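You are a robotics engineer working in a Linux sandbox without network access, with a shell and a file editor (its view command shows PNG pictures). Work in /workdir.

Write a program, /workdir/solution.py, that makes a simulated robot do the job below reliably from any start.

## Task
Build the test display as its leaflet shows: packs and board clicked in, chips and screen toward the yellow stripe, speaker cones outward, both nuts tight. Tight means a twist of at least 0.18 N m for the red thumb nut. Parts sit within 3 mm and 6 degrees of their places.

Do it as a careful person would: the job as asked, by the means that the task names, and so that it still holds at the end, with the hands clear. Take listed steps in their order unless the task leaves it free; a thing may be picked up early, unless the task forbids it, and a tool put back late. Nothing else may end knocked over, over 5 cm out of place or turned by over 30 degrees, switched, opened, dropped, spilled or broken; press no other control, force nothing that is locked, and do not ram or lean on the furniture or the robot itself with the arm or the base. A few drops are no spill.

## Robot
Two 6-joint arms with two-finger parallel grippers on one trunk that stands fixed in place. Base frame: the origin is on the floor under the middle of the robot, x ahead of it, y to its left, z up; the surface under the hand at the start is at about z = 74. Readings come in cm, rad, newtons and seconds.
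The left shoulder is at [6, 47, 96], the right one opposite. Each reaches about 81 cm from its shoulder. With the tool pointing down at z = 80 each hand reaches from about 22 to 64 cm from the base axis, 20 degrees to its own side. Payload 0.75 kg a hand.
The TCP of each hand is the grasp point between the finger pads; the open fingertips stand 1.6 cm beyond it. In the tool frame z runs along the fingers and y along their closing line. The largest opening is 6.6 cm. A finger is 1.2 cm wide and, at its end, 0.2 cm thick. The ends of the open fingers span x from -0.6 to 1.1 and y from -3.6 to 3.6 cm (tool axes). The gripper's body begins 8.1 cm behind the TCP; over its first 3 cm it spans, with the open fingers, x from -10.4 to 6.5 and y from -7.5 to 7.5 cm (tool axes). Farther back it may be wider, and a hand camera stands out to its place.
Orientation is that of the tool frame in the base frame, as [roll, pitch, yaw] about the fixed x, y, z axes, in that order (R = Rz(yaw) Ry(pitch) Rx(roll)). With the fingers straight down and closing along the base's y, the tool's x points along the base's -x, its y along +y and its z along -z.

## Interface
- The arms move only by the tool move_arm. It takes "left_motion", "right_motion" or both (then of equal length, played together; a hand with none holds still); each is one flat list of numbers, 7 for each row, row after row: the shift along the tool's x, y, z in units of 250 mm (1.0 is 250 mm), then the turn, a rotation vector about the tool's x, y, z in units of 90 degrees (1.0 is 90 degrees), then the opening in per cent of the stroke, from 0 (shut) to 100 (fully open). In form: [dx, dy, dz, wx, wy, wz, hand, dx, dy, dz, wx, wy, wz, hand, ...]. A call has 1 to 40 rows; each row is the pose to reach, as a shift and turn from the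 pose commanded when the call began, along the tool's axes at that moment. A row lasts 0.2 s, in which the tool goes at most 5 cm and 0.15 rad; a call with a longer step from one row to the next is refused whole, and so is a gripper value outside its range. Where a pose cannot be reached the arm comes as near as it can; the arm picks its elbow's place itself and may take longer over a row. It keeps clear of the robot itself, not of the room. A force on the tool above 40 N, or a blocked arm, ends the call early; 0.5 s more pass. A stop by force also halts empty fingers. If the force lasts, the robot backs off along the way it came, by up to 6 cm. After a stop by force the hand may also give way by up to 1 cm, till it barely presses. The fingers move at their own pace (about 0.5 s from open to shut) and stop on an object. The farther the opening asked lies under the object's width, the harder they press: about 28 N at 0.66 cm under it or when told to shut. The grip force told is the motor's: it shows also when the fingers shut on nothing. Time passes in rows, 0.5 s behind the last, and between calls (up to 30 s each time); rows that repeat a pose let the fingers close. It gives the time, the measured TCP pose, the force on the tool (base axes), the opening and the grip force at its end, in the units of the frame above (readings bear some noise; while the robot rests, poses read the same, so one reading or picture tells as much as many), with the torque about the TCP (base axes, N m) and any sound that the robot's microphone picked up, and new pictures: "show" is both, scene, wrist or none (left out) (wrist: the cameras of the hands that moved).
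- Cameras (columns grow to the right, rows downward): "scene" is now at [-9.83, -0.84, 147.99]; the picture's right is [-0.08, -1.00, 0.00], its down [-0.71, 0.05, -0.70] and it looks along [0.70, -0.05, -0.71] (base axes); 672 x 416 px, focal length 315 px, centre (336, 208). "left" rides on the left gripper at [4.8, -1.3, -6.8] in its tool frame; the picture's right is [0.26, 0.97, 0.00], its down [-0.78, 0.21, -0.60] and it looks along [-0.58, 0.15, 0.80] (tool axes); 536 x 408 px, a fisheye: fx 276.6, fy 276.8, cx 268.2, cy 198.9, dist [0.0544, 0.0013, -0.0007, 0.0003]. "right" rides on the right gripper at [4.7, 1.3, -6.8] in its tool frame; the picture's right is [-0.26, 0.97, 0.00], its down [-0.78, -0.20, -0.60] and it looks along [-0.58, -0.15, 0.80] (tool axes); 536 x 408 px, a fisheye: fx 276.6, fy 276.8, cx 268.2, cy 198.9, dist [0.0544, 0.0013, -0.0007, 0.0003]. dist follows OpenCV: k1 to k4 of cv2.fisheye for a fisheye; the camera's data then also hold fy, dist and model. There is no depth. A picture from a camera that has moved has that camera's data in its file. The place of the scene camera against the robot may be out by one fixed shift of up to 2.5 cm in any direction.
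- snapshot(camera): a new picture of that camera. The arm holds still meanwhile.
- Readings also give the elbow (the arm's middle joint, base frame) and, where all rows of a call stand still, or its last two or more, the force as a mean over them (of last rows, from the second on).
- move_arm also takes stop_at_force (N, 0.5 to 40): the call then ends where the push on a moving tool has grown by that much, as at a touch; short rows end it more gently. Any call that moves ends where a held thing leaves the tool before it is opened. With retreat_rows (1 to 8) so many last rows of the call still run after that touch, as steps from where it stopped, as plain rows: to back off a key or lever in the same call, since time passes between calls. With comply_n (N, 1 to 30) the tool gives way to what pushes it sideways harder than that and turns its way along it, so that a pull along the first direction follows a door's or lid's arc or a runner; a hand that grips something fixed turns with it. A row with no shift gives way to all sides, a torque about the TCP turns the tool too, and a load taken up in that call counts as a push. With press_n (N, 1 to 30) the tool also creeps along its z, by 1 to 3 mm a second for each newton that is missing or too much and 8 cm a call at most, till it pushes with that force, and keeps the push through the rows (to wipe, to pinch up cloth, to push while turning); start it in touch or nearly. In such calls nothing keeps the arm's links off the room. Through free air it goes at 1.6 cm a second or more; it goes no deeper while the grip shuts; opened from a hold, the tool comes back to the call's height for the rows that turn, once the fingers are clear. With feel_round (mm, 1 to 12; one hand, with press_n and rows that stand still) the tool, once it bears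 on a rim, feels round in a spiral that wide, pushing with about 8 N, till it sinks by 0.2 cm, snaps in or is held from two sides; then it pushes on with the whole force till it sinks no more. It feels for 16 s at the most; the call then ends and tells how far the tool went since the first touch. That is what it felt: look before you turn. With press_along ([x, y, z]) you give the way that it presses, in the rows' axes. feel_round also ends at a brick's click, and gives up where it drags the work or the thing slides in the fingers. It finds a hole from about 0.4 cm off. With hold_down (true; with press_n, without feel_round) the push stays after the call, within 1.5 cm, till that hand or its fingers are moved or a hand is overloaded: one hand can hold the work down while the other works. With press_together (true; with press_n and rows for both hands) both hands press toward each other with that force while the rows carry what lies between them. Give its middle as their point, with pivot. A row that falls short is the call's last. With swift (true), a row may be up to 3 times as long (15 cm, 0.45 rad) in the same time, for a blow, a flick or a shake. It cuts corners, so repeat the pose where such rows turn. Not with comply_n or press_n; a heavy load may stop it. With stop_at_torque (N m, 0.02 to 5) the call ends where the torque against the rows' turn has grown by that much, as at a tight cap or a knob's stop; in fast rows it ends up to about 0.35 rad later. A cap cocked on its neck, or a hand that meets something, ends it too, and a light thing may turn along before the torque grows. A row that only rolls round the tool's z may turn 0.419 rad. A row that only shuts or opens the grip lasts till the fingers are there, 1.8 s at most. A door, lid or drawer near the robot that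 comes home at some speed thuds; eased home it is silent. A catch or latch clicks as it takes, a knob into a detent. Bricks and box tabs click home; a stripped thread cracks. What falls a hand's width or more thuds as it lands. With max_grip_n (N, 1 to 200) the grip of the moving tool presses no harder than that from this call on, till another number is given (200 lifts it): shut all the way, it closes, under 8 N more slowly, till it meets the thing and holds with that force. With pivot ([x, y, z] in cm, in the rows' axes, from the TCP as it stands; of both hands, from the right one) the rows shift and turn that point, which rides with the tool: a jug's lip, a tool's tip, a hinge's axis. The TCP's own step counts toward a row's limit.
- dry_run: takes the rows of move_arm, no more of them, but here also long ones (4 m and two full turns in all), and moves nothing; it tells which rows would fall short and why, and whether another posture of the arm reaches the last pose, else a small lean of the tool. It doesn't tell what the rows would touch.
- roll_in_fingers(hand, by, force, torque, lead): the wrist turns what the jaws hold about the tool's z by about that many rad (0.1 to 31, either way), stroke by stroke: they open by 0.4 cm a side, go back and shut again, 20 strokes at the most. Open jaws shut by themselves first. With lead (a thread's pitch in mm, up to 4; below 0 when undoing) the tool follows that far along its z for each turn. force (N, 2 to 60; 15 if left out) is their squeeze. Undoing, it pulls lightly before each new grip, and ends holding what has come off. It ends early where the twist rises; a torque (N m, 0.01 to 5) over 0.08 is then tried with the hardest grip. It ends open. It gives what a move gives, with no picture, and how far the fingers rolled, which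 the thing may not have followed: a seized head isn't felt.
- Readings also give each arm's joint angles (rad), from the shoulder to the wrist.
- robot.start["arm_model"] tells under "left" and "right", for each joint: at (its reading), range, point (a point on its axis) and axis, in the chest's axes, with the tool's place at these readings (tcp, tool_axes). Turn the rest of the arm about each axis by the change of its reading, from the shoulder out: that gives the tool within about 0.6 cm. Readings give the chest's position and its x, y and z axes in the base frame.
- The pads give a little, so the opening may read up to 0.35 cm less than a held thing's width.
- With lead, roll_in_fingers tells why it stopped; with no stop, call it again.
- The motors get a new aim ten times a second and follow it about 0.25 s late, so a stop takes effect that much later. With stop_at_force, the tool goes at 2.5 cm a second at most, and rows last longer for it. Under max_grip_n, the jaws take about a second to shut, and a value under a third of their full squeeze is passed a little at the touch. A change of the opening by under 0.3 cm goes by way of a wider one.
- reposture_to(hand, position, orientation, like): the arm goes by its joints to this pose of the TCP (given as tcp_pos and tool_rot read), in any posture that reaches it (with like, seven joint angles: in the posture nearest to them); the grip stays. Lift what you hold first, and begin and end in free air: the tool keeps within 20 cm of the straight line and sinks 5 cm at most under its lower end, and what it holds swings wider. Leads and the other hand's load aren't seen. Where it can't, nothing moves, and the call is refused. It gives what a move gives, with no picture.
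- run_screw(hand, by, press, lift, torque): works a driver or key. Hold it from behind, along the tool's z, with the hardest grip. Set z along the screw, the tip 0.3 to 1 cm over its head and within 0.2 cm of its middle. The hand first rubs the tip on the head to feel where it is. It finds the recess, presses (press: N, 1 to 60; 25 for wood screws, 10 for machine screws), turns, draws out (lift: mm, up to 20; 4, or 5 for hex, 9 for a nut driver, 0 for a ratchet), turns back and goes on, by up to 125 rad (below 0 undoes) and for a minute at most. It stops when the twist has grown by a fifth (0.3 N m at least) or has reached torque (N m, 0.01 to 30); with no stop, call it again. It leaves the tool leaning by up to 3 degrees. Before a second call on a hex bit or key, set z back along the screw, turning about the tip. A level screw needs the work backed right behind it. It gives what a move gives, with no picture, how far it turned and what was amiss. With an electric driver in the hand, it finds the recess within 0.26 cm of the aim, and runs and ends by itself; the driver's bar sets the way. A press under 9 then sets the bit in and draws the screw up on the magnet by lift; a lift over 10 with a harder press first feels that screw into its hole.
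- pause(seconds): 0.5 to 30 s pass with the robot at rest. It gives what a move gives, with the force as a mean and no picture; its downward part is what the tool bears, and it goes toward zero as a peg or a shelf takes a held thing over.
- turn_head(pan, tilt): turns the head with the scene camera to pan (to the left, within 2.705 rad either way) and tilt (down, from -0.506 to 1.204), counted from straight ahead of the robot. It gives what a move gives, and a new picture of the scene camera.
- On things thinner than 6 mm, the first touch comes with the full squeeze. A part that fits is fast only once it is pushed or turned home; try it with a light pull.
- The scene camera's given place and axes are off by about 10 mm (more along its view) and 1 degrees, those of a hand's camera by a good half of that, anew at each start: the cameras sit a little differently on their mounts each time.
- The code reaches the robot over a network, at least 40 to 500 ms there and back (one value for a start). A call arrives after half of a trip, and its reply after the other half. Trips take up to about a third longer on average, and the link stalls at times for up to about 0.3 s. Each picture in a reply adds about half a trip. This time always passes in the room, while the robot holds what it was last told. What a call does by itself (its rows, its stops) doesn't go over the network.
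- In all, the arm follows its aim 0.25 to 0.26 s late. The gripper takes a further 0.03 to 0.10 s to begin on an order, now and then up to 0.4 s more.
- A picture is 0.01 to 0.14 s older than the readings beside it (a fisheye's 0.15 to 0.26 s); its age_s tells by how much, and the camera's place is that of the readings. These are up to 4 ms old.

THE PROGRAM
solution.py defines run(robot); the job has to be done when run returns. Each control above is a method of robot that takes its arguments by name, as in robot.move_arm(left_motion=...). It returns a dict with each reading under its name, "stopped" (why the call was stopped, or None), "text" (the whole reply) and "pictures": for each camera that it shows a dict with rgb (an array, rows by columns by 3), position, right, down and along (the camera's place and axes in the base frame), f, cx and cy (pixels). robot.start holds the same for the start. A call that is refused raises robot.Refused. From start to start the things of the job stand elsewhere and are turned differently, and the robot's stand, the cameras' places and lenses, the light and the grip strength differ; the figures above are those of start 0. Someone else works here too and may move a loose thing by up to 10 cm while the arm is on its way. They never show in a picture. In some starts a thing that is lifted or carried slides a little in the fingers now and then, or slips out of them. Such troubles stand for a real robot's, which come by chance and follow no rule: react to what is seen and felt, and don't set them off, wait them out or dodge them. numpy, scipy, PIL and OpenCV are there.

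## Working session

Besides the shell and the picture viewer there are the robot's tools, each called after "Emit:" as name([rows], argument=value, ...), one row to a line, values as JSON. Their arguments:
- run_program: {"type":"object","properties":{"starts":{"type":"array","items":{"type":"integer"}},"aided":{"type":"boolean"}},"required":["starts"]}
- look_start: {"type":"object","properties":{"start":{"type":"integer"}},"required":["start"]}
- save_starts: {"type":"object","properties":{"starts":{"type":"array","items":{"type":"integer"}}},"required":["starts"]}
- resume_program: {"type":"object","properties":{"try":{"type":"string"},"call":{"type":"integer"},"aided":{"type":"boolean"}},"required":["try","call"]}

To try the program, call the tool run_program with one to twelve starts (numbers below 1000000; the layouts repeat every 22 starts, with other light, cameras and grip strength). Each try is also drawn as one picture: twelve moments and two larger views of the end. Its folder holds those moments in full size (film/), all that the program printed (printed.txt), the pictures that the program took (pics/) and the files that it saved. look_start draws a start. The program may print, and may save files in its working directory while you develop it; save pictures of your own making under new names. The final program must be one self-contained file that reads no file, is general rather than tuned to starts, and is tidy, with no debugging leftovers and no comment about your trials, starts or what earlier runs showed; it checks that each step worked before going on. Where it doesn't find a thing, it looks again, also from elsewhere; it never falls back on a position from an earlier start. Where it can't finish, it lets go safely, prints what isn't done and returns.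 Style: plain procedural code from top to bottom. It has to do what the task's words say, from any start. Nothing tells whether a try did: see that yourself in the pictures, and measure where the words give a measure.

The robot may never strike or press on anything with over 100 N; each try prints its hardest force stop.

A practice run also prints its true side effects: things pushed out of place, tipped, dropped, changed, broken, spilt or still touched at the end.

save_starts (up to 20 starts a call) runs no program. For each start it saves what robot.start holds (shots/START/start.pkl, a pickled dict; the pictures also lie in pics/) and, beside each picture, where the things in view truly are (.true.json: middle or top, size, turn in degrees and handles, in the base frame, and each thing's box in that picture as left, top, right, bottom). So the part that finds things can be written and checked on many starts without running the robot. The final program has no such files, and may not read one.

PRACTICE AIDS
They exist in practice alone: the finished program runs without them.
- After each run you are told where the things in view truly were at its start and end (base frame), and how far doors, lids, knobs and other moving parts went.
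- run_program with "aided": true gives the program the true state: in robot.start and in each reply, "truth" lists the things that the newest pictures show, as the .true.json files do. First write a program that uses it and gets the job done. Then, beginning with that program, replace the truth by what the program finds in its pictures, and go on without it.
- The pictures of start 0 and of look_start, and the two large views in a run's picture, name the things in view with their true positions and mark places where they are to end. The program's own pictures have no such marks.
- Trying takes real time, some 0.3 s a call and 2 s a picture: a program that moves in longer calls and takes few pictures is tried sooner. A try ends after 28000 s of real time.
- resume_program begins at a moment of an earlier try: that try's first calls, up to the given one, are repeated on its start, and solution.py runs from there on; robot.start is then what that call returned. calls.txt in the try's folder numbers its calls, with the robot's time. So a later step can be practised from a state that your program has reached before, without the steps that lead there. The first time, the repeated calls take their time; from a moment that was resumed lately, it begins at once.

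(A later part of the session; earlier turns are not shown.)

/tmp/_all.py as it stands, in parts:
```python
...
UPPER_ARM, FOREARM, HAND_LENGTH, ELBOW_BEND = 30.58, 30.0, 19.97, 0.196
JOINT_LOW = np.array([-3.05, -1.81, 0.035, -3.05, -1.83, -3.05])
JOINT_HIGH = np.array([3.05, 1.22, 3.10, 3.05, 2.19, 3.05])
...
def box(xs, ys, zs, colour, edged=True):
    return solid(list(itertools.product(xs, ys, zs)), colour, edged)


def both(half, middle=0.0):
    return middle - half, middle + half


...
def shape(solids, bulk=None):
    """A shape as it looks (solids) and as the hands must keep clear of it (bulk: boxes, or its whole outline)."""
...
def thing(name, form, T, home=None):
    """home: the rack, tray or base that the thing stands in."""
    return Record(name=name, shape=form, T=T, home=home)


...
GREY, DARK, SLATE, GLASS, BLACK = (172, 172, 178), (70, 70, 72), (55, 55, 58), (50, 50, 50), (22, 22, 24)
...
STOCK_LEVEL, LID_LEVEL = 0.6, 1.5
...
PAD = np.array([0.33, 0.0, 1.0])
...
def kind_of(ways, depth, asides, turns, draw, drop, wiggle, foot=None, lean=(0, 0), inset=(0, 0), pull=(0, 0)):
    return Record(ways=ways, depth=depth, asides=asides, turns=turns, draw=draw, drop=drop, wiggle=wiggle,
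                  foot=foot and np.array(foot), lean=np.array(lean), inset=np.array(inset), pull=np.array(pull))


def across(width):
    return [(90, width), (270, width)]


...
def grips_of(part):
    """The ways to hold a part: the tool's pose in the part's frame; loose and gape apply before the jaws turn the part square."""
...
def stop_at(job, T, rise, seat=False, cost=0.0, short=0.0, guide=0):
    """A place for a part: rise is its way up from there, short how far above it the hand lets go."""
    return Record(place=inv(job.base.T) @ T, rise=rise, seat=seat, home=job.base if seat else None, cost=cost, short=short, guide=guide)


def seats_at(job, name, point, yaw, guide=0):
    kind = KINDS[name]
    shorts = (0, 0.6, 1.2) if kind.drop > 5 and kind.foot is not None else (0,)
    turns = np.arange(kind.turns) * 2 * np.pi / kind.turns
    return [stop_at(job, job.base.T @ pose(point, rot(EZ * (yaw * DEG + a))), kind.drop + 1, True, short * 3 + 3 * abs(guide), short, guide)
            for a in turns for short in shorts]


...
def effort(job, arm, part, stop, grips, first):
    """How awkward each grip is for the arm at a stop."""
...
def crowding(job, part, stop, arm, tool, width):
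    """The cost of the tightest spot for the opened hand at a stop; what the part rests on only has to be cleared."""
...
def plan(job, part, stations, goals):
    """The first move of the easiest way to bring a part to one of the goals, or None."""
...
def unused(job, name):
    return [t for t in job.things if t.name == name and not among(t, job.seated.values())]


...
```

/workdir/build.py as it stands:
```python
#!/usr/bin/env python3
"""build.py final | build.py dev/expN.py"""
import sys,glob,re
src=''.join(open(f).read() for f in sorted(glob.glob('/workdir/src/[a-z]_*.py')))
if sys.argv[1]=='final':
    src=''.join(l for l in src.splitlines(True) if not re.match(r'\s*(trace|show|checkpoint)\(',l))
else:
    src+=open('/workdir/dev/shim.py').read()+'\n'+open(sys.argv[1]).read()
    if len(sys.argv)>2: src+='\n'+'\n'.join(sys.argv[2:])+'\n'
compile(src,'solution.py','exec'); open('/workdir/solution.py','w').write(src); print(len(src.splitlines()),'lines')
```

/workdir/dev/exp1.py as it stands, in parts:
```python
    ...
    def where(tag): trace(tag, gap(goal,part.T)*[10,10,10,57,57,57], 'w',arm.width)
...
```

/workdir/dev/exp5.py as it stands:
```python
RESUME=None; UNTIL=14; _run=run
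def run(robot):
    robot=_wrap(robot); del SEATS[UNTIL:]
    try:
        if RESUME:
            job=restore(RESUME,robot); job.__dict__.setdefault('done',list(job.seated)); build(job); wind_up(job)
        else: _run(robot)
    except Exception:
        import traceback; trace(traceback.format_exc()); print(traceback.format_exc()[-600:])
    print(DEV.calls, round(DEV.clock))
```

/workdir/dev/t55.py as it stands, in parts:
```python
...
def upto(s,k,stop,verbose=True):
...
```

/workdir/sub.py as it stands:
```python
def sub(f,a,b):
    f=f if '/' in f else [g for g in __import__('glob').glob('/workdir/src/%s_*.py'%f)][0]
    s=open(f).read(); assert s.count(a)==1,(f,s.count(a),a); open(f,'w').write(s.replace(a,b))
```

```bash
cd /workdir; cat src/k_skills.py src/l_nuts.py; cat dev/t56.py
```

```text
# ----------------------------------------------------------------------------------------------
# Taking a part
# ----------------------------------------------------------------------------------------------
def doubt_grip(job, arm, slide, pivot):
    """The pads centre a part and square it; it may only have slid along them and turned between them."""
    attend(job, arm.held, freedom([slide, 0.015, slide], [0.35, pivot * (0.4 if arm.held.name == "nut" else 1), 0.25]), PAD)


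def way_up(T):
    """The direction nearest to straight up in which a tool at T can leave a part between its fingers."""
    return unit(EZ - T[2, 1] * T[:3, 1])


def spot_part(job, arm, part):
    """Measures a part from the side before it is taken; tells whether it was seen."""
    if lean(part.T) > 12 * DEG:
        ways = freedom(0.3, 5)
    else:
        ways = freedom([0.45, 0.45, 0.1], {"nut": [5, 5, 0.1], "pack": [0.7, 0.7, 5]}.get(part.name, [0.5, 2, 3]), part.T)
    for rank in range(2):
        if look_at(job, arm, part, middle(part), (45, 60), rank=rank):
            attend(job, part, ways, middle(part))
            if measure(job, take_view(job, arm), part, 0.38):
                return True
    return False


def take(job, move):
    arm, grip, part, kind = move.arm, move.grip, move.part, KINDS[move.part.name]

    def above(height):
        return pose(way_up(part.T @ grip.loose) * height) @ part.T @ grip.loose

    park(job, other_arm(job, arm))
    require(spot_part(job, arm, part), f"the {part.name} is not where it was")
    reach = apply(part.T, part.shape.outline)[:, 2].max() - apply(above(0), PAD)[2] + 1.5
    travel(job, arm, above(reach + 1.8), 100)
    loosen(job, PART, freedom([0.06, 0.06, 0.03], 0.3))
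    require(measure(job, take_view(job, arm), part, 0.3), f"the {part.name} is not where it was")
    room = room_for(job, hand_thing(arm, above(0), grip.gape + 0.7), [part, part.home], 1.0)
    arm.opening = (grip.gape + np.clip(0.5 + room, 0.7, 1.3)) / 0.066
    glide(job, arm, above(reach), step=0.6, hold=1)
    require(settle(job, arm, above(reach), tolerance=0.15, height=0.4), f"the hand does not get over the {part.name}")
    glide(job, arm, above(0), step=0.6)
    require(settle(job, arm, above(0), tolerance=0.12, height=0.15), f"the hand does not get round the {part.name}")
    set_fingers(job, arm, 0, 4)
    if part.name == "board" and arm.width > grip.width + 0.04:  # the fingertip is on the chip
        set_fingers(job, arm, 1.0)
        glide(job, arm, shift(z=0.25) @ tool_of(arm), step=0.1, hold=1)
        set_fingers(job, arm, 0, 4)
    slip = gap(inv(grip.loose), inv(tool_of(arm)) @ part.T)
    trace("gripped", arm.width, slip * [10, 10, 10, 57, 57, 57])
    require(abs(arm.width - grip.width + 0.08) < 0.35, f"the grip on the {part.name} is amiss")
    arm.held, arm.grip, part.home = part, nudge(inv(grip.T), slip * [1, 0, 1, 0, 1, 0]), None
    glide(job, arm, shift(z=move.start.rise + 0.3) @ tool_of(arm), step=0.6)
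    trace("lifted", arm.width)
    require(abs(arm.width - grip.width + 0.08) < 0.3, f"the {part.name} slipped out")


def note_slide(job, view):
    """A tall part can slide far down between the fingers without its long edges showing it, but its top does."""
    arm, part, found = view.arm, view.arm.held, []
    T, top = part.T, part.shape.high * EZ
    for drop in (0, 0.7, 1.4, 2.0):
        part.T = shift(z=-drop) @ T
        score = fit_in(job, view, [part], freedom([0.15, 0.15, 0.25], 2), apply(part.T, top), search=3).score
        found.append((score - 0.02 * (drop > 0), apply(part.T, top) - apply(T, top)))
    score, slide = max(found, key=lambda f: f[0])
    trace("slide", score, slide * 10)
    if score > 0.35 and slide[2] < -0.4:
        arm.grip = pose(slide @ tool_of(arm)[:3, :3] * [1, 0, 1]) @ arm.grip
    part.T = tool_of(arm) @ arm.grip


def bring(job, arm, place, rank=0):
    """Carries the part to a place on the base, and sets the other hand's camera to watch it there."""
    T = job.base.T @ place
    if not rank:
        travel(job, arm, shift(z=1.6) @ T @ inv(arm.grip))
        if arm.held.name in TALL:
            note_slide(job, take_view(job, arm))
    lower = [hand_thing(arm, shift(z=z) @ T @ inv(arm.grip), 6.6) for z in (4, 0, -4, -KINDS[arm.held.name].drop)]
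    require(look_at(job, other_arm(job, arm), arm.held, T[:3, 3], (25, 40), lower, rank), "no place to watch from")


def check_held(job, arm, slide, pivot, over_base):
    """Measures the base and the held part with both hands' cameras; tells whether the part was seen."""
    doubt_grip(job, arm, slide, pivot)
    watched, own = take_view(job, other_arm(job, arm)), take_view(job, arm)
    based = measure(job, watched, job.base)
    place_view(job, own)
    if not (measure(job, own, job.base) | based) and over_base:
        jostle_base(job, 0.6, 3.0)
        place_view(job, watched)
        require(measure(job, watched, job.base), "the base is not where it was")
    if arm.held.name in TALL:
        place_view(job, own)
        note_slide(job, own)
    place_view(job, watched)
    seen = measure(job, watched, arm.held, 0.38)
    place_view(job, own)
    return (arm.held.name in ("nut", "lid") and measure(job, own, arm.held, 0.38)) or seen


def let_go(job, arm, width):
    part = arm.held
    set_fingers(job, arm, min(width + 0.7, 6.6))
    arm.held = job.part = None
    rise = apply(part.T, part.shape.outline)[:, 2].max() - apply(tool_of(arm), PAD)[2] + 4.0
    glide(job, arm, pose(way_up(tool_of(arm)) * rise) @ tool_of(arm), step=0.7)


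# ----------------------------------------------------------------------------------------------
# Putting a part in
# ----------------------------------------------------------------------------------------------
def bear(job, arm, point, steps):
    """Leads the held part through steps of (pose, force at a point of it, small slide), a row for each."""
    joints, loads = [], []
    for T, force, slide in steps:
        q, at = joints_for(arm, T @ inv(arm.grip)), apply(T, point)
        joints.append(q + fine_step(arm, q, at, slide + np.zeros(3)))
        loads.append(load_for(arm, q, at, force + np.zeros(3)))
    return follow(job, arm, joints, loads, hold=1)


def shares(count):
    return np.linspace(0, 1, count + 1)[1:]


def off_seat(part, goal, point=(0, 0, 0)):
    """How far a point of the part is from its seat, in the seat's axes."""
    return apply(inv(goal) @ part.T, point) - point


def hover(job, arm, place, point, tolerance=0.08):
    """Holds the part at a place on the base, measuring until it is known to be there."""
    def goal():
        return job.base.T @ place @ inv(arm.grip)

    slide, pivot, misses = 0.25, 3.0, 0
    glide(job, arm, goal(), step=0.5, hold=1)
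    for attempt in range(5):
        settle(job, arm, goal(), apply(arm.grip, point), 0.3, 0.4)
        before = arm.grip
        if not check_held(job, arm, slide, pivot, np.all(np.abs(place[:2, 3]) < (5, 9))):
            slide, pivot, misses = 0.7, 9.0, misses + 1
            require(misses < 3, f"the {arm.held.name} is not seen in the hand")
            if misses == 2:
                bring(job, arm, place, 1)
            continue
        trace("hover", attempt, off_seat(arm.held, job.base.T @ place, point) * 10, "grip", gap(before, arm.grip) * [10, 10, 10, 57, 57, 57])
        slide, pivot = 0.1, 1.0
        if norm(off_seat(arm.held, job.base.T @ place, point)) < 0.7 and norm(gap(before, arm.grip)[3:]) < 3 * DEG:
            break
    return settle(job, arm, goal(), apply(arm.grip, point), tolerance, 0.3)


def enter_by_corner(job, arm, seat, corner):
    """Dips the low corner of the leaning part in, draws it into the seat's corner and stands the part up there."""
    part, kind = arm.held, KINDS[arm.held.name]
    foot, inset = np.r_[kind.foot * corner, 0], np.r_[kind.inset * corner, 0]

    def at(depth, inward, leaning, twist=0.0):
        return job.base.T @ seat @ corner_pose(kind, corner, depth, inward, leaning, twist)

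    if not hover(job, arm, seat @ hover_pose(kind, corner), foot):
        return False
    trace("hovering", Corner(job, arm, seat, foot, corner))
    axes = (job.base.T @ seat)[:3, :3]
    pull, slide = axes @ np.r_[kind.pull * corner, 0], axes @ inset
    bear(job, arm, foot, [(at(-0.5 + 0.75 * s, 1, 1), 0, 0) for s in shares(5)])
    trace("touched", Corner(job, arm, seat, foot, corner))
    bear(job, arm, foot, [(at(0.25 + 0.25 * s, 1, 1), pull * s, slide * min(2 * s, 1)) for s in shares(10)])
    trace("drawn", Corner(job, arm, seat, foot, corner))
    more = axes @ np.r_[kind.pull * corner * (off_seat(part, job.base.T @ seat, foot)[:2] * corner < -0.13), 0]
    if more.any():
        bear(job, arm, foot, [(at(0.5 - 0.2 * np.sin(np.pi * s), 1, 1), pull + more * np.sin(2.4 * s), slide) for s in shares(10)])
        trace("redrawn", Corner(job, arm, seat, foot, corner))
    bear(job, arm, foot, [(at(0.5, 1 - s, 1 - s), pull * (1 - 0.3 * s) + more * 0.6 * (1 - s) - EZ * s, slide * (1 - s)) for s in shares(10)])
    trace("upright", Corner(job, arm, seat, foot, corner))
    deep = min(kind.drop, 1.2)
    bear(job, arm, foot, [(at(0.5 + (deep - 0.5) * s, 0, 0, kind.wiggle * np.sin(4 * np.pi * s)),
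                           pull * 0.7 * (1 - s) - EZ * (1 + 2 * s * (deep == kind.drop)), 0) for s in shares(12)])
    trace("sunk", Corner(job, arm, seat, foot, corner))
    return off_seat(part, job.base.T @ seat)[2] < kind.drop - deep + 0.28


def enter_on_rods(job, arm, seat):
    """Lowers the part over the rods' pointed ends, trying again where it lands beside them."""
    part, kind = arm.held, KINDS[arm.held.name]
    seat = seat @ shift(z=(PLAIN_ROD_TOP - ROD_TOP) * (seat[0, 3] * seat[1, 3] > 1))

    def move_to(height, count):
        off = gap(part.T, job.base.T @ seat @ shift(z=kind.drop + height))
        step, early = (fine_step(arm, arm.q, part.T[:3, 3], off[:3] * [k, k, 1 - k], off[5] * k) for k in (0, 1))
        follow(job, arm, [arm.aim + step * s + early * min(3 * s, 1) for s in shares(count)], hold=1)

    if not hover(job, arm, seat @ hover_pose(kind, None), np.zeros(3)):
        return False
    for peck in range(3):
        trace("hovering", off_seat(part, job.base.T @ seat) * 10 - [0, 0, kind.drop * 10], gap(job.base.T @ seat, part.T)[3:] / DEG)
        move_to(-0.8, 7)
        trace("sunk", off_seat(part, job.base.T @ seat) * 10 - [0, 0, kind.drop * 10], gap(job.base.T @ seat, part.T)[3:] / DEG)
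        if off_seat(part, job.base.T @ seat)[2] < kind.drop - 0.45:
            return True
        move_to(0.6, 3)
    return False


def slide_home(job, arm, seat):
    """Lowers the part along its guides, stage by stage; tells whether it got to the bottom."""
    part, goal, stuck = arm.held, job.base.T @ seat, 0
    while stuck < 3:
        height = off_seat(part, goal)[2]
        low = max(height - 2.8, 0)
        wiggle = KINDS[part.name].wiggle * stuck
        bear(job, arm, np.zeros(3), [(goal @ pose((0, 0, height + (low - height) * s), rot(EZ * wiggle * DEG * np.sin(4 * np.pi * s))),
                                      -EZ * 2.5 * s * (low == 0), 0) for s in shares(12 if stuck else 7)])
        trace("slid", off_seat(part, goal) * 10, gap(goal, part.T)[3:] / DEG, arm.width)
        if low == 0 and off_seat(part, goal)[2] < 0.27:
            return True
        stuck += off_seat(part, goal)[2] > low + (0.8 if low else 0)
    return off_seat(part, goal)[2] < 0.6


def has_clicked(job):
    return job.heard.count("snap") > job.heard.count("pop")


def click_home(job, arm, seat):
    """Presses ever harder till the part is heard to snap in."""
    goal, last = job.base.T @ seat, 3.0
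    for force in (8.0, 13.0, 18.0, 24.0):
        bear(job, arm, np.zeros(3), [(goal, -EZ * (last + (force - last) * s), 0) for s in shares(3)])
        trace("pressed", force, off_seat(arm.held, goal) * 10, gap(goal, arm.held.T)[3:] / DEG, arm.width)
        last = force
        if has_clicked(job):
            break
    bear(job, arm, np.zeros(3), [(goal, -EZ * last * (1 - s), 0) for s in shares(3)])
    return has_clicked(job)


def put_in(job, move):
    """Seats the held part, trying again from above where it does not go in."""
    arm, kind, seat = move.arm, KINDS[move.part.name], move.goal.place
    corner = corner_for(job, arm, move.goal)
    bring(job, arm, seat @ hover_pose(kind, corner))
    for dither in (0, 0, 0.12, -0.24, 0.36, -0.48, 0.24):
        job.heard, arm.grip = "", shift(y=dither) @ arm.grip
        done = enter_on_rods(job, arm, seat) if kind.foot is None else enter_by_corner(job, arm, seat, corner)
        if done or has_clicked(job):
            done = click_home(job, arm, seat) if move.part.name in CLICKING else slide_home(job, arm, seat @ shift(z=move.goal.short))
        jostle_base(job, 0.08, 0.5)
        trace("ATTEMPT", move.part.name, dither, done)
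        if done:
            return
        glide(job, arm, shift(z=kind.drop + 1.2 - off_seat(move.part, job.base.T @ seat)[2]) @ tool_of(arm), step=0.5)
    raise RuntimeError(f"the {move.part.name} does not go in")


def set_down(job, arm, place):
    """Lowers the held part till it bears lightly on what is under it; tells whether that is at the place."""
    bring(job, arm, shift(z=1.5) @ place)
    hover(job, arm, shift(z=1.5) @ place, np.zeros(3), 0.4)
    T = job.base.T @ place
    glide(job, arm, shift(z=0.6) @ T @ inv(arm.grip), step=0.5)
    bear(job, arm, np.zeros(3), [(shift(z=0.6 - 0.6 * s) @ T, -EZ * 1.5 * s, 0) for s in shares(6)])
    trace("set down", off_seat(arm.held, T) * 10, gap(T, arm.held.T)[3:] / DEG)
    return norm(off_seat(arm.held, T)) < 0.6


def sits_right(job, arm, part, place, watched=True):
    """Checks that the part that was let go is in its place, from other viewpoints too if it does not seem so."""
    jostle_base(job, 0.08, 0.4)
    for rank in range(3):
        part.T, seen = job.base.T @ place, False
        attend(job, part, freedom([0.15, 0.15, 0.3], 1.5), middle(part))
        if rank:
            look_at(job, arm, part, middle(part), (30, 50), rank=rank - 1)
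        for camera in [other_arm(job, arm)] * (watched and not rank) + [arm]:
            view = take_view(job, camera)
            measure(job, view, job.base)
            seen |= measure(job, view, part, 0.35)
        off = gap(job.base.T @ place @ pose(part.shape.middle), part.T @ pose(part.shape.middle))
        trace("RELEASED", seen, off * [10, 10, 10, 57, 57, 57], "base", job.base.T[:2, 3], heading(job.base.T) / DEG)
        job.part = None
        park(job, other_arm(job, arm))
        if seen and norm(off[:3]) < 0.29 and norm(off[3:]) < 5 * DEG:
            part.T = job.base.T @ place
            return True
    return False


# ----------------------------------------------------------------------------------------------
# Screwing a nut down
# ----------------------------------------------------------------------------------------------
TIGHT, AMPLE = 0.26, 0.38  # N m as read, which takes in the wrist's friction
NOTCH = 0.065  # rad from one pose of a stroke to the next


def stroke_for(job, arm, nut):
    """The tool's poses in the nut's frame along the longest clockwise stroke; the tool leans if the arm is too short."""
    def is_easy(grip):
        hand = hand_thing(arm, shift(z=-THREAD) @ nut.T @ grip, 3.6)
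        return strain(arm, nut.T @ grip) < np.inf and room_for(job, hand, [nut], 0.5) > 0.05

    ahead = np.arctan2(*apply(inv(nut.T), SHOULDER[arm.name])[1::-1]) + np.pi
    best = []
    for tilt in (0, 9, 16, 23):
        halves = [list(itertools.takewhile(is_easy, (grip_at("nut", (ahead + way * (k + 0.5) * NOTCH) / DEG, tilt) for k in range(38))))
                  for way in (1, -1)]
        best = max(best, halves[0][::-1] + halves[1], key=len)
        if len(best) * NOTCH > 1.8:
            break
    return best


def swing(job, arm, nut, grips, press=0.0, **options):
    joints = [joints_for(arm, nut.T @ grip) for grip in grips]
    return follow(job, arm, joints, [load_for(arm, q, middle(nut), -EZ * press) for q in joints], hold=1, **options)


def twist_home(job, arm, nut, grips):
    """Turns on notch by notch, at most till the fingers have slid over a corner of the nut; tells whether it is tight."""
    twists = []
    for grip in grips[:17]:
        reply = swing(job, arm, nut, [grip], 1.0)
        twists.append(-read_pose(reply, arm.name)[:3, 2] @ reply[arm.name + "_torque"])
        trace("twist", len(twists), twists[-1], arm.width)
        if twists[-1] > AMPLE:
            return True
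    return sorted(twists)[-2] > TIGHT


def turn_nut(job, arm, nut, grips):
    """Runs the nut down with a light grip till it is snug, then tightens it with the full one; tells whether it is tight."""
    turned, snug, floor = 0.0, False, job.base.T[2, 3] + NUT_LEVEL
    while turned < 1.6 * THREAD / PITCH * 2 * np.pi:
        loosen(job, PART, freedom([0.04, 0.04, 0.01], 0))
        measure(job, take_view(job, arm), nut)
        require(settle(job, arm, nut.T @ grips[0], tolerance=0.12), "the hand does not get round the nut")
        set_fingers(job, arm, 0, 5, max_grip_n=200 if snug else 15)
        require(abs(arm.width - 2.45) < 0.3, "the grip on the nut is amiss")
        if not snug:
            snug = bool(swing(job, arm, nut, grips[2::2], 1.5, stop_at_torque=0.12)["stopped"])
        elif twist_home(job, arm, nut, grips[1:]):
            return True
        else:
            snug = False
        reached = int(np.argmin([norm(gap(tool_of(arm), nut.T @ grip)[3:]) for grip in grips]))
        turned += max(reached * NOTCH, 0.5)
        nut.T[2, 3] = max(nut.T[2, 3] - reached * NOTCH / (2 * np.pi) * PITCH, floor)
        trace("stroke", turned, snug, apply(inv(job.base.T), nut.T[:3, 3]), arm.width)
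        set_fingers(job, arm, 3.6)
        swing(job, arm, nut, grips[:reached + 1:2][::-1])
    return False


def screw_down(job, nut):
    """Tightens a nut that sits on its rod; tells whether it is then tight and seen down on the lid."""
    place = pose(np.r_[apply(inv(job.base.T), nut.T[:3, 3])[:2], NUT_LEVEL])
    strokes = [(arm, stroke_for(job, arm, nut)) for arm in job.arms.values()]
    arm, grips = max(strokes, key=lambda s: len(s[1]) - (s[1] and strain(s[0], nut.T @ s[1][0]) or 0))
    trace("SCREW", arm.name, len(grips), lean(grips[0] @ pose(R=DOWN)) / DEG)
    require(len(grips) > 8, "no hand can turn the nut")
    park(job, other_arm(job, arm))
    try:
        travel(job, arm, shift(z=3.5) @ nut.T @ grips[0], 100)
        attend(job, nut, freedom([0.15, 0.15, 0.03], 0.1))
        require(measure(job, take_view(job, arm), nut), "the nut is not where it was")
        arm.opening = 3.8 / 0.066
        glide(job, arm, shift(z=1.8) @ nut.T @ grips[0], step=0.6, hold=1)
        require(settle(job, arm, shift(z=1.8) @ nut.T @ grips[0], tolerance=0.15, height=0.4), "the hand does not get over the nut")
        glide(job, arm, nut.T @ grips[0], step=0.6)
        tight = turn_nut(job, arm, nut, grips)
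    finally:
        job.part = None
        set_fingers(job, arm, 3.8, max_grip_n=200)
        glide(job, arm, pose(way_up(tool_of(arm)) * 4.5) @ tool_of(arm), step=0.7)
    return sits_right(job, arm, nut, place, False) and tight
src=open('/workdir/dev/t55.py').read(); exec(src[:src.rindex("if __name__")])
job=upto(16,2,'driver board',False); part=unused(job,'board')[0]
start=stop_at(job,part.T,2.2); seat=seats_at(job,'board',(-1.4,0,1.7),0)[0]; arm=job.arms['left']; T=job.base.T@seat.place
for yaw,sg in ((90,1),(270,-1),(90,-1),(270,1)):
  for tilt in (28,31,35,38,42,46):
    o=[]
    for aside in (-2.5,-1.2,0,1.2,2.5,3.4):
        g=grip_at('board',yaw,tilt*sg,(0,aside,0))
        P=[T,shift(z=1.5)@T@hover_pose(KINDS['board'],corner_for(job,arm,seat))]
        d=max(norm((p@g)[:3,3]-(p@g)[:3,2]*HAND_LENGTH-SHOULDER['left']-arm.errors[6:9]) for p in P)
        hand=hand_thing(arm,shift(z=.0)@T@g,.52)
        o.append('%5.1f/%5.2f'%(d,room_for(job,hand,[part],1.5)))
    if d<63: print(yaw,tilt*sg,*o)
```

```bash
cd /workdir; cat > /tmp/e.py <<'EOF'
from sub import sub
sub('h','(0, 0, -1.4), (0, 0, -3.2)]','(0, 0, -1.4), (0, 0, -3.2), (0, 0, -3.7)]')
sub('h','"board": kind_of(across(0.12), 1.05, [0], 1,','"board": kind_of(across(0.12), 1.05, [0, 1.8, -1.8], 1,')
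sub('h','''            move = plan(job, other, [], stations)
''','''            job.things = things + [thing("display", DISPLAY, job.base.T)]
            move = plan(job, other, [], stations)
            job.things = things
''')
sub('c','''STOCK_LEVEL, LID_LEVEL = 0.6, 1.5
''','''STOCK_LEVEL, LID_LEVEL = 0.6, 1.5
DISPLAY = shape([box(both(4.2), both(8.2), (0, 12.1), GREY)])  # the room that the finished work takes up
''')
EOF
PYTHONPATH=/workdir python3 /tmp/e.py
(python3 dev/t54.py 6 18 16 > v/t54c.txt 2>&1 &) ; python3 dev/t54.py 6 3 > v/t54d.txt 2>&1; sleep 60; cat v/t54c.txt v/t54d.txt
```

```text
18 0 pack [nut]R-14>R-90>R50>R-7(0)
18 1 
18 2 
18 3 
18 4 
3 0 pack [nut]R14>R90>R-50>R0(0)
3 1 pack [nut]R14>R-90>R-50>R0(0)
3 2 pack [nut]R14>R90>R58>R0(0)
3 3 
3 4 pack [nut]R7>R90>R-50>R0(0)
3 5 
```

```bash
cd /workdir; sleep 100; cat v/t54c.txt; (python3 dev/t21.py 0 1 2 3 4 5 6 7 8 9 10 > v/t21c.txt 2>&1 &); python3 dev/t21.py 11 12 13 14 15 16 17 18 19 20 21 > v/t21d.txt 2>&1; sleep 20; cat v/t21a.txt v/t21b.txt | sed 's/ [0-9]*s$//' | sort -n > /tmp/a; cat v/t21c.txt v/t21d.txt | sed 's/ [0-9]*s$//' | sort -n > /tmp/b; python3 - <<'EOF'
A={l.split()[0]:l.strip().split('|') for l in open('/tmp/a')}; B={l.split()[0]:l.strip().split('|') for l in open('/tmp/b')}
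for k in B:
    if k in A: print(k,[(a,b) for a,b in zip(A[k],B[k]) if a!=b])
    else: print('new',B[k])
EOF
```

```text
18 0 pack [nut]R-14>R-90>R50>R-7(0)
18 1 
18 2 
18 3 
18 4 
18 5 pack [nut]R21>R75>R58>R-7(0)
16 0 
16 1 
16 2 boar NONE!!|wall L50(11)
16 3 
16 4 
0 []
1 []
2 []
3 [('pack [nut]R7>R-90w+1.4>R50w>R0(0)', 'pack [nut]R14>R-90w+1.4>R50w>R0(0)')]
4 [('lid L-42+4.2(9)', 'lid L-42+3.7(8)')]
5 []
6 []
7 [('lid R21+1.6(4)', 'lid R21+2.0(4)')]
8 [('lid L-21+2.2(9)', 'lid R-35+3.7(7)')]
9 []
10 [('lid R-42+4.2(9)', 'lid R35+5.2(9)')]
11 []
12 []
13 []
14 []
15 []
16 []
17 [('boar R28(4)', 'boar R21+1.2(4)')]
18 []
19 [('lid L-21+1.4(9)', 'lid R35+2.6(6)')]
20 []
21 []
```

```bash
cd /workdir; cat > dev/t58.py <<'EOF'
src=open('/workdir/dev/t55.py').read(); exec(src[:src.rindex("if __name__")])
job=upto(16,2,'driver board',False); part=unused(job,'board')[0]; print(part.T[:3,3],job.base.T[:3,3],[a.errors[:9].round(2) for a in job.arms.values()])
start=stop_at(job,part.T,2.2); G=grips_of(part); seat=seats_at(job,'board',(-1.4,0,1.7),0)[0]
for arm in job.arms.values():
    e=effort(job,arm,part,start,G,True); f=effort(job,arm,part,seat,G,False)
    for g,a,b in zip(G,e,f):
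        if min(a,b)<np.inf and abs(g.tilt)>25 and arm.name=='left' and a<np.inf: print(arm.name,int(g.tilt),(g.T@np.r_[PAD,1])[1].round(1),g.T[1,2].round(2),round(a,1),round(b,1),round(crowding(job,part,start,arm,g.T,g.width),1),round(crowding(job,part,seat,arm,g.T,g.width),1))
EOF
python3 dev/t58.py; python3 dev/t56.py; cat v/t54c.txt | tail -1; sed -n 1,131p src/a_geom.py | sed -n 60,131p
```

```text
[45.3  11.61 74.7 ] [45.5 -9.5 74. ] [array([-0.02,  0.  ,  0.  ,  0.03, -0.01, -0.05, -0.92,  0.18,  0.19]), array([ 0.02,  0.  , -0.  , -0.04, -0.02,  0.03,  0.12,  0.17,  0.16])]
left -28 0.0 -0.47 0.7 inf 0.0 1.6
left -28 1.8 -0.47 0.7 inf 0.0 inf
left -28 -1.8 -0.47 0.7 inf 0.0 1.0
left -35 0.0 -0.57 1.0 inf 0.0 3.1
left -35 1.8 -0.57 1.0 2.9 0.0 inf
left -35 -1.8 -0.57 1.0 inf 0.0 1.3
left -42 0.0 -0.67 1.3 3.7 0.0 inf
left -42 1.8 -0.67 1.2 3.2 0.0 inf
left -42 -1.8 -0.67 1.3 inf 0.0 5.9
left -50 0.0 -0.77 1.6 4.4 0.0 inf
left -50 1.8 -0.77 1.6 4.3 inf inf
left -50 -1.8 -0.77 1.7 4.7 0.0 inf
left 28 0.0 -0.47 0.6 inf 0.0 3.1
left 28 1.8 -0.47 0.6 inf 0.0 inf
left 28 -1.8 -0.47 0.6 inf 0.0 inf
left 35 0.0 -0.57 0.9 inf 0.0 inf
left 35 1.8 -0.57 1.0 3.0 0.0 inf
left 35 -1.8 -0.57 0.9 inf 0.0 inf
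left 42 0.0 -0.67 1.3 3.7 0.0 inf
left 42 1.8 -0.67 1.3 3.1 0.0 inf
left 42 -1.8 -0.67 1.3 inf 0.0 inf
left 50 0.0 -0.77 1.8 4.3 0.0 inf
left 50 1.8 -0.77 1.8 4.4 0.0 inf
left 50 -1.8 -0.77 1.8 4.7 0.0 inf
90 -28  62.8/ 0.39  61.8/ 0.51  60.8/ 0.38  59.9/ 0.16  59.0/-0.73  58.3/-1.02
90 -31  62.0/ 0.36  61.0/ 0.42  60.1/ 0.36  59.2/-0.19  58.2/-1.02  57.6/-1.04
90 -35  61.0/ 0.25  60.0/ 0.31  59.1/ 0.26  58.2/-0.65  57.3/-1.11  56.6/-1.07
90 -38  60.3/ 0.22  59.4/ 0.22  58.5/-0.10  57.6/-1.00  56.6/-1.11  56.0/-1.08
90 -42  59.5/ 0.18  58.5/ 0.16  57.6/-0.59  56.7/-1.09  55.8/-1.11  55.2/-1.09
90 -46  58.7/-0.03  57.7/-0.19  56.9/-1.06  56.0/-1.10  55.1/-1.11  54.4/-1.09
270 28  63.3/ 0.02  62.2/-0.30  61.3/ 0.26  60.4/ 0.05  59.4/-0.96  58.7/-0.84
270 31  62.5/-0.40  61.5/-0.58  60.5/ 0.04  59.6/-0.27  58.7/-1.01  58.0/-0.87
270 35  61.5/-0.97  60.5/-0.91  59.6/-0.22  58.7/-0.70  57.7/-1.02  57.0/-1.02
270 38  60.8/-1.42  59.8/-1.11  58.9/-0.16  58.0/-1.03  57.0/-0.97  56.4/-1.08
270 42  59.9/-1.42  58.9/-0.82  58.0/-0.46  57.1/-1.05  56.2/-1.11  55.5/-1.09
270 46  59.0/-1.42  58.1/-0.78  57.2/-0.91  56.3/-1.09  55.4/-1.11  54.8/-1.09
16 5 
def blend(A, B, share):
    return nudge(A, gap(A, B) * share)


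def norm(v):
    return float(np.linalg.norm(v))


def unit(v):
    v = np.asarray(v, float)
    return v / np.maximum(np.linalg.norm(v, axis=-1, keepdims=True), 1e-12)


def wrap(angle, period=2 * np.pi):
    return (angle + period / 2) % period - period / 2


def heading(T):
    """The turn of a pose about the vertical, read from its y axis."""
    return float(np.arctan2(-T[0, 1], T[1, 1]))


def lean(T):
    return float(np.arccos(np.clip(T[2, 2], -1, 1)))


# ----------------------------------------------------------------------------------------------
# Arm kinematics. Joints: waist, shoulder, elbow, forearm roll, wrist pitch, wrist roll
# ----------------------------------------------------------------------------------------------
HANDS = ("left", "right")
SIDE = {"left": -1.0, "right": 1.0}
SHOULDER = {"left": np.array([6.01, 47.0, 96.01]), "right": np.array([6.01, -47.0, 96.01])}
UPPER_ARM, FOREARM, HAND_LENGTH, ELBOW_BEND = 30.58, 30.0, 19.97, 0.196
JOINT_LOW = np.array([-3.05, -1.81, 0.035, -3.05, -1.83, -3.05])
JOINT_HIGH = np.array([3.05, 1.22, 3.10, 3.05, 2.19, 3.05])
DOWN = np.diag([-1.0, 1.0, -1.0])


def forward(hand, q):
    """The tool's pose at joint angles q, and each joint's point and axis."""
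    s = SIDE[hand]
    R0 = rot(EZ * s * q[0])
    elbow = SHOULDER[hand] + R0 @ rot(EY * (q[1] + ELBOW_BEND)) @ EZ * UPPER_ARM
    R2 = R0 @ rot(EY * (q[1] + q[2]))
    wrist = elbow + R2[:, 2] * FOREARM
    R3 = R2 @ rot(EZ * s * q[3])
    R = R3 @ rot(EY * q[4]) @ rot(EZ * s * q[5])
    points = np.array([SHOULDER[hand], SHOULDER[hand], elbow, wrist, wrist, wrist])
    axes = np.array([s * EZ, R0[:, 1], R0[:, 1], s * R2[:, 2], R3[:, 1], s * R[:, 2]])
    return pose(wrist + R[:, 2] * HAND_LENGTH, R), points, axes


def jacobian(hand, q):
    T, points, axes = forward(hand, q)
    return np.vstack([np.cross(axes, T[:3, 3] - points).T, axes.T])


def inverse(hand, T):
    """Joint angles for a tool pose or a stack of them, elbow up; out of reach the arm is given stretched."""
    s = SIDE[hand]
    x, y, z = (T[..., :3, 3] - T[..., :3, 2] * HAND_LENGTH - SHOULDER[hand]).T
    azimuth = np.arctan2(y, x)
    bend = np.arccos(np.clip((x * x + y * y + z * z - UPPER_ARM ** 2 - FOREARM ** 2) / (2 * UPPER_ARM * FOREARM), -1, 1))
    upper = np.arctan2(np.hypot(x, y), z) - np.arctan2(FOREARM * np.sin(bend), UPPER_ARM + FOREARM * np.cos(bend))
    M = Rotation.from_euler("ZY", np.array([azimuth, upper + bend]).T).inv().as_matrix() @ T[..., :3, :3]
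    return np.array([s * azimuth, upper - ELBOW_BEND, bend + ELBOW_BEND, s * np.arctan2(M[..., 1, 2], M[..., 0, 2]),
                     np.arccos(np.clip(M[..., 2, 2], -1, 1)), s * np.arctan2(M[..., 2, 1], -M[..., 2, 0])]).T


def read_pose(reply, hand):
    return pose(reply[hand + "_tcp_pos"], Rotation.from_euler("xyz", reply[hand + "_tool_rot"]).as_matrix())
```

```bash
cd /workdir; grep -n "JOINT_LOW\|JOINT_HIGH\|strain(" src/*.py | cut -c1-220; cat > /tmp/e.py <<'EOF'
from sub import sub
sub('f','''    bend, roll, pitch, spin = q[..., 2] - ELBOW_BEND, q[..., 3], q[..., 4], q[..., 5]
    beyond = (bend < 0.3) | (pitch < 0.4) | (np.abs(roll) > 1.45) | ((q < JOINT_LOW + 0.12) | (q > JOINT_HIGH - 0.12)).any(-1)
    cost = (np.maximum(0.85 - bend, 0) / 0.3) ** 2 + (np.maximum(0.8 - pitch, 0) / 0.4) ** 2 + (spin / 3) ** 2 * 0.5
    return np.where(beyond, np.inf, cost)
''','''    bend, roll, pitch, spin = q[..., 2] - ELBOW_BEND, q[..., 3], q[..., 4], q[..., 5]
    spare = np.minimum(q - JOINT_LOW, JOINT_HIGH - q).min(-1)
    beyond = (bend < 0.3) | (pitch < 0.4) | (np.abs(roll) > 1.45) | (spare < 0.06)
    cost = (np.maximum(0.85 - bend, 0) / 0.3) ** 2 + (np.maximum(0.8 - pitch, 0) / 0.4) ** 2 + (spin / 3) ** 2 * 0.5
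    return np.where(beyond, np.inf, cost + (np.maximum(0.12 - spare, 0) / 0.02) ** 2)
''')
EOF
PYTHONPATH=/workdir python3 /tmp/e.py; python3 dev/t58.py | grep -v "inf$"; cat src/i_look.py
```

```text
src/a_geom.py:93:JOINT_LOW = np.array([-3.05, -1.81, 0.035, -3.05, -1.83, -3.05])
src/a_geom.py:94:JOINT_HIGH = np.array([3.05, 1.22, 3.10, 3.05, 2.19, 3.05])
src/f_room.py:50:def strain(arm, T):
src/f_room.py:54:    beyond = (bend < 0.3) | (pitch < 0.4) | (np.abs(roll) > 1.45) | ((q < JOINT_LOW + 0.12) | (q > JOINT_HIGH - 0.12)).any(-1)
src/h_plan.py:127:    return np.max([strain(arm, P @ tools) for P in poses], 0) + np.where(askew, np.inf, (slope / ease) ** 2)
src/i_look.py:74:    return strain(arm, T) < 3 and room_for(job, hand, arm=arm) >= 2.5 and all(distance_between(hand, t, 4.0) >= 4.0 for t in avoid)
src/i_look.py:97:            rated.append((seen / (1 + 0.1 * strain(arm, T) + (swing / 100) ** 2), T))
src/l_nuts.py:14:        return strain(arm, nut.T @ grip) < np.inf and room_for(job, hand, [nut], 0.5) > 0.05
src/l_nuts.py:72:    arm, grips = max(strokes, key=lambda s: len(s[1]) - (s[1] and strain(s[0], nut.T @ s[1][0]) or 0))
[45.3  11.61 74.7 ] [45.5 -9.5 74. ] [array([-0.02,  0.  ,  0.  ,  0.03, -0.01, -0.05, -0.92,  0.18,  0.19]), array([ 0.02,  0.  , -0.  , -0.04, -0.02,  0.03,  0.12,  0.17,  0.16])]
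left 28 1.8 0.47 7.0 inf 0.0 1.0
left -28 0.0 -0.47 0.7 inf 0.0 1.6
left -28 -1.8 -0.47 0.7 inf 0.0 1.0
left -35 0.0 -0.57 1.0 4.8 0.0 3.1
left -35 -1.8 -0.57 1.0 inf 0.0 1.3
left -42 -1.8 -0.67 1.3 7.1 0.0 5.9
left 28 0.0 -0.47 0.6 inf 0.0 3.1


# ----------------------------------------------------------------------------------------------
# Looking with the hands' cameras
# ----------------------------------------------------------------------------------------------
BACKDROP = shape([box((-50, 50), (-50, 50), (30, 31), GREY, False), box((-31, -30), (-50, 50), (-50, 50), GREY, False)])


def place_view(job, view, T=None):
    """Puts a hand camera's view, and the hands that show in it, where the tool is, or at the tool pose T."""
    arm, other = view.arm, other_arm(job, view.arm)
    T, width = (tool_of(arm), round(arm.width, 2)) if T is None else (T, 6.6)
    view.T, view.hands = T @ mount_of(arm), [thing("fingers", form, T) for form in finger_shapes(width)]
    view.hands.append(hand_thing(other, tool_of(other), other.width))


def take_view(job, arm):
    view = make_view(order(job, "snapshot", camera=arm.name)["pictures"][arm.name])
    view.arm = arm
    place_view(job, view)
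    return view


def in_the_way(job, view, wanted):
    return [t for t in job.things if not among(t, wanted)] + view.hands + [view.table]


def fit_in(job, view, wanted, ways, pivot, riders=(), search=4):
    result = fit(view, wanted, in_the_way(job, view, wanted), ways, pivot, riders, search)
    show(job, view, wanted, result)
    return result


def learn_mount(job, view):
    """Refines the camera's mount from the outline of the empty fingers."""
    response, ways = doubt_in_view(job, view.arm, view.arm)
    tips, behind = view.hands[0], thing("backdrop", BACKDROP, tool_of(view.arm))
    result = fit(view, [tips], [behind], ways, tips.T[:3, 3], search=6)
    trace("mount", view.arm.name, result.score, result.count, ways @ result.values * [10, 10, 10, 57, 57, 57])
    if result.score > 0.55:
        learn(job, response, ways, result, 60)
    place_view(job, view)


def measure(job, view, item, least=0.42):
    """Learns from where the base, or the part being worked on, shows in a view; tells whether it was seen."""
    response, ways = doubt_in_view(job, view.arm, item)
    wanted, riders = group_of(job, item), []
    if item is job.base:
        wanted = [t for t in wanted if t.name != "post" and t is not job.part]
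        riders = [t for t in job.things if not among(t, wanted) and not holder_of(job, t)] + [view.table]
    starts = [t.T for t in wanted + riders]
    result = fit_in(job, view, wanted, ways, item.T[:3, 3], riders, 6 if norm(ways[:3]) > 0.4 else 3)
    for t, T in zip(wanted + riders, starts):
        t.T = T
    seen = result.score > least and result.count > (100 if item is job.base else 15)
    trace("measure", item.name, view.arm.name, result.score, int(result.count), ways @ result.values * [10, 10, 10, 57, 57, 57], "" if seen else "UNSEEN")
    if seen:
        learn(job, response, ways, result, 120 if item is job.base else 25)
        place_view(job, view)
    return seen


def viewpoint(arm, target, distance, swing, dip):
    """The tool's pose with the camera looking at the target, from the shoulder's side but for the swing."""
    azimuth = np.arctan2(*(target - SHOULDER[arm.name])[1::-1]) + swing * DEG * SIDE[arm.name]
    along = rot(EZ * azimuth) @ rot(EY * dip * DEG) @ EX
    right = rot(EZ * azimuth) @ EY
    return pose(target - along * distance, np.column_stack([right, np.cross(along, right), along])) @ inv(mount_of(arm))


def is_open(job, arm, T, avoid):
    hand = hand_thing(arm, T, 6.6)
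    return strain(arm, T) < 3 and room_for(job, hand, arm=arm) >= 2.5 and all(distance_between(hand, t, 4.0) >= 4.0 for t in avoid)


def look_from(job, arm, target, distance, swing, dip):
    """Brings the camera to the free viewpoint that comes nearest to the wish; tells whether there was one."""
    wishes = itertools.product((0, 3, 6, 10, 15), (0, 15, -15, 30, -30), (0, 8, -8, 16, -16, 25))
    for further, aside, steeper in sorted(wishes, key=lambda w: (w[0] / 5) ** 2 + (w[1] / 20) ** 2 + (w[2] / 10) ** 2):
        T = viewpoint(arm, np.asarray(target, float), distance + further, swing + aside, min(dip + steeper, 88))
        if is_open(job, arm, T, ()):
            travel(job, arm, T, 100)
            return True
    return False


def look_at(job, arm, item, target, dips, avoid=(), rank=0):
    """Brings the camera to where it sees the most of a thing (with rank: to another such place); tells whether it could."""
    view, rated = Record(**vars(arm.lens), arm=arm), []
    for swing, dip in itertools.product(range(-45, 46, 15), dips):
        poses = (viewpoint(arm, target, distance, swing, dip) for distance in (21, 24, 28, 34, 42, 50))
        T = next((T for T in poses if is_open(job, arm, T, avoid)), None)
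        if T is not None:
            place_view(job, view, T)
            seen = edge_marks(view, [item], in_the_way(job, view, [item])).weight.sum()
            rated.append((seen / (1 + 0.1 * strain(arm, T) + (swing / 100) ** 2), T))
    rated.sort(key=lambda r: -r[0])
    if rated:
        travel(job, arm, rated[min(3 * rank, len(rated) - 1)][1], 100)
    return bool(rated)


def park(job, arm):
    s = SIDE[arm.name]
    T = tool_pose((24, -s * 36, 103), s * 25 * DEG, 10 * DEG)
    if norm(gap(tool_of(arm), T)[:3]) > 4:
        travel(job, arm, T, None if arm.held else 100)


def nearest_arm(job, point):
    return min((arm for arm in job.arms.values() if not arm.held), key=lambda arm: norm(point - SHOULDER[arm.name]))


def calibrate(job, arm):
    """Learns the arm's errors from views of the base; tells whether enough of them were good."""
    good = 0
    for distance, swing, dip in ((32, -25, 50), (27, 25, 65), (27, 0, 35), (25, -45, 65), (28, 40, 45), (30, -10, 60), (36, 10, 50)):
        if good < 4 and look_from(job, arm, apply(job.base.T, (0, 0, 5)), distance, swing, dip):
            view = take_view(job, arm)
            if good < 2:
                learn_mount(job, view)
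            before = job.base.T[:3, 3]
            good += measure(job, view, job.base)
            shift_all(job, job.base.T[:3, 3] - before)
    return good >= 3


def shift_all(job, step):
    """Corrects the scene camera's place, and with it all that was seen from there but the base."""
    job.scene_shift = job.scene_shift + step
    for item in job.things:
        if not among(item, group_of(job, job.base)):
            item.T = pose(step) @ item.T
```

```bash
cd /workdir; (python3 dev/t21.py 4 10 16 8 0 > v/t21e.txt 2>&1; python3 dev/fake.py 18 > v/fake.txt 2>&1 ) & python3 dev/t54.py 3 4 16; wait; cat v/t21e.txt; tail -5 v/fake.txt; grep -h "^4 \|^10 \|^16 \|^8 \|^0 " v/t21c.txt v/t21d.txt
```

```text
4 0 nut R-14(35) stroke 33 lean 22
4 1 nut R14(35) stroke 32 lean 22
4 2 nut R-14(34) stroke 28 lean 16
16 0 
16 1 
16 2 wall L50(11)
4 pack R7w>L0(0)|pack R14w>L14(1)|boar L7(0)|post R0>L7(0)|post R28(3)|post R14>L0(0)|post R21(1)|spea L28+0.6(5)|spea L0(0)|wall L-21(2)|scre L7(1)|lid L-42+3.2(8)|nut R7>L0(2)|nut R-14(34) 12s
10 pack R-14(1)|pack R0(1)|boar L21(3)|post R35(4)|post R14(1)|post R28(2)|post R7(0)|spea L14>R35+0.6(8)|spea L14(2)|wall L-42(6)|scre L28(4)|lid R-42+3.7(8)|nut R7>L0(4)|nut R0(0) 15s
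16 pack R7(0)|pack R0(6)|boar L-35(8)|post R28(2)|post R0(0)|post R14(1)|post R0(0)|spea L35+0.6>R14(2)|spea L-28+0.6g>R14(3)|wall L-50(9)|scre R28+1.3(5)|lid R-28(3)|nut R0(2)|nut R0(0) 7s
8 pack R-14(1)|pack R0w>R0(1)|boar L7(0)|post R0>L7(0)|post R7(0)|post R28(2)|post R7(0)|spea L35+0.6(8)|spea L0(0)|wall L-21(2)|scre L7(1)|lid L-35+2.5(8)|nut R21>L0(2)|nut R0(1) 21s
0 pack L-21(1)|pack R0>L0(0)|boar L0(0)|post R0>L0(0)|post R28(3)|post R7>L0(0)|post R21(2)|spea L7(0)|spea L0(0)|wall L-14(2)|scre L0(0)|lid L-14(1)|nut L0(1)|nut R0>L0(2) 10s
18 12 calls 230 pics 85 sim 687 cpu 32 {'hand': (1.67, 'pack', ['travel', 'bring', 'set_down'], ((0.45, 'pack'), 'right', array([ 30.19, -32.71,  81.72]), (0, 37))), 'part': (2.01, 'post', ['travel', 'bring', 'put_in'], None)} []
0 pack L-21(1)|pack R0>L0(0)|boar L0(0)|post R0>L0(0)|post R28(3)|post R7>L0(0)|post R21(2)|spea L7(0)|spea L0(0)|wall L-14(2)|scre L0(0)|lid L-14(1)|nut L0(1)|nut R0>L0(2) 15s
4 pack R7w>L0(0)|pack R14w>L14(1)|boar L7(0)|post R0>L7(0)|post R28(3)|post R14>L0(0)|post R21(1)|spea L28+0.6(5)|spea L0(0)|wall L-21(2)|scre L7(1)|lid L-42+3.7(8)|nut R7>L0(2)|nut R-14(34) 11s
8 pack R-14(1)|pack R0w>R0(1)|boar L7(0)|post R0>L7(0)|post R7(0)|post R28(2)|post R7(0)|spea L35+0.6(8)|spea L0(0)|wall L-21(2)|scre L7(1)|lid R-35+3.7(7)|nut R21>L0(2)|nut R0(1) 24s
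10 pack R-14(1)|pack R0(1)|boar L21(3)|post R35(4)|post R14(1)|post R28(2)|post R7(0)|spea L14>R35+0.6(8)|spea L14(2)|wall L-42(6)|scre L28(4)|lid R35+5.2(9)|nut R7>L0(4)|nut R0(0) 14s
16 pack R7(0)|pack R0(6)|boar L-35(8)|post R28(2)|post R0(0)|post R14(1)|post R0(0)|spea L35+0.6>R14(2)|spea L-28+0.6g>R14(3)|wall L-42+1.3s0.6(10)|scre R28+1.3(5)|lid R-28(3)|nut R0(2)|nut R0(0) 7s
```

```bash
cd /workdir; cp -r src src_bak_1005; python3 build.py dev/exp5.py; python3 -c "import ast;ast.parse(open('solution.py').read())"; wc -l solution.py; pgrep -af "dev/t" ; free -m; du -sh runs; df -h /workdir | tail -1
```

```text
2212 lines
2212 solution.py
               total        used        free      shared  buff/cache   available
Mem:            3984         421        3202          13         643        3563
Swap:              0           0           0
13G	runs
/dev/vda        252G   15G   68G  18% /
```

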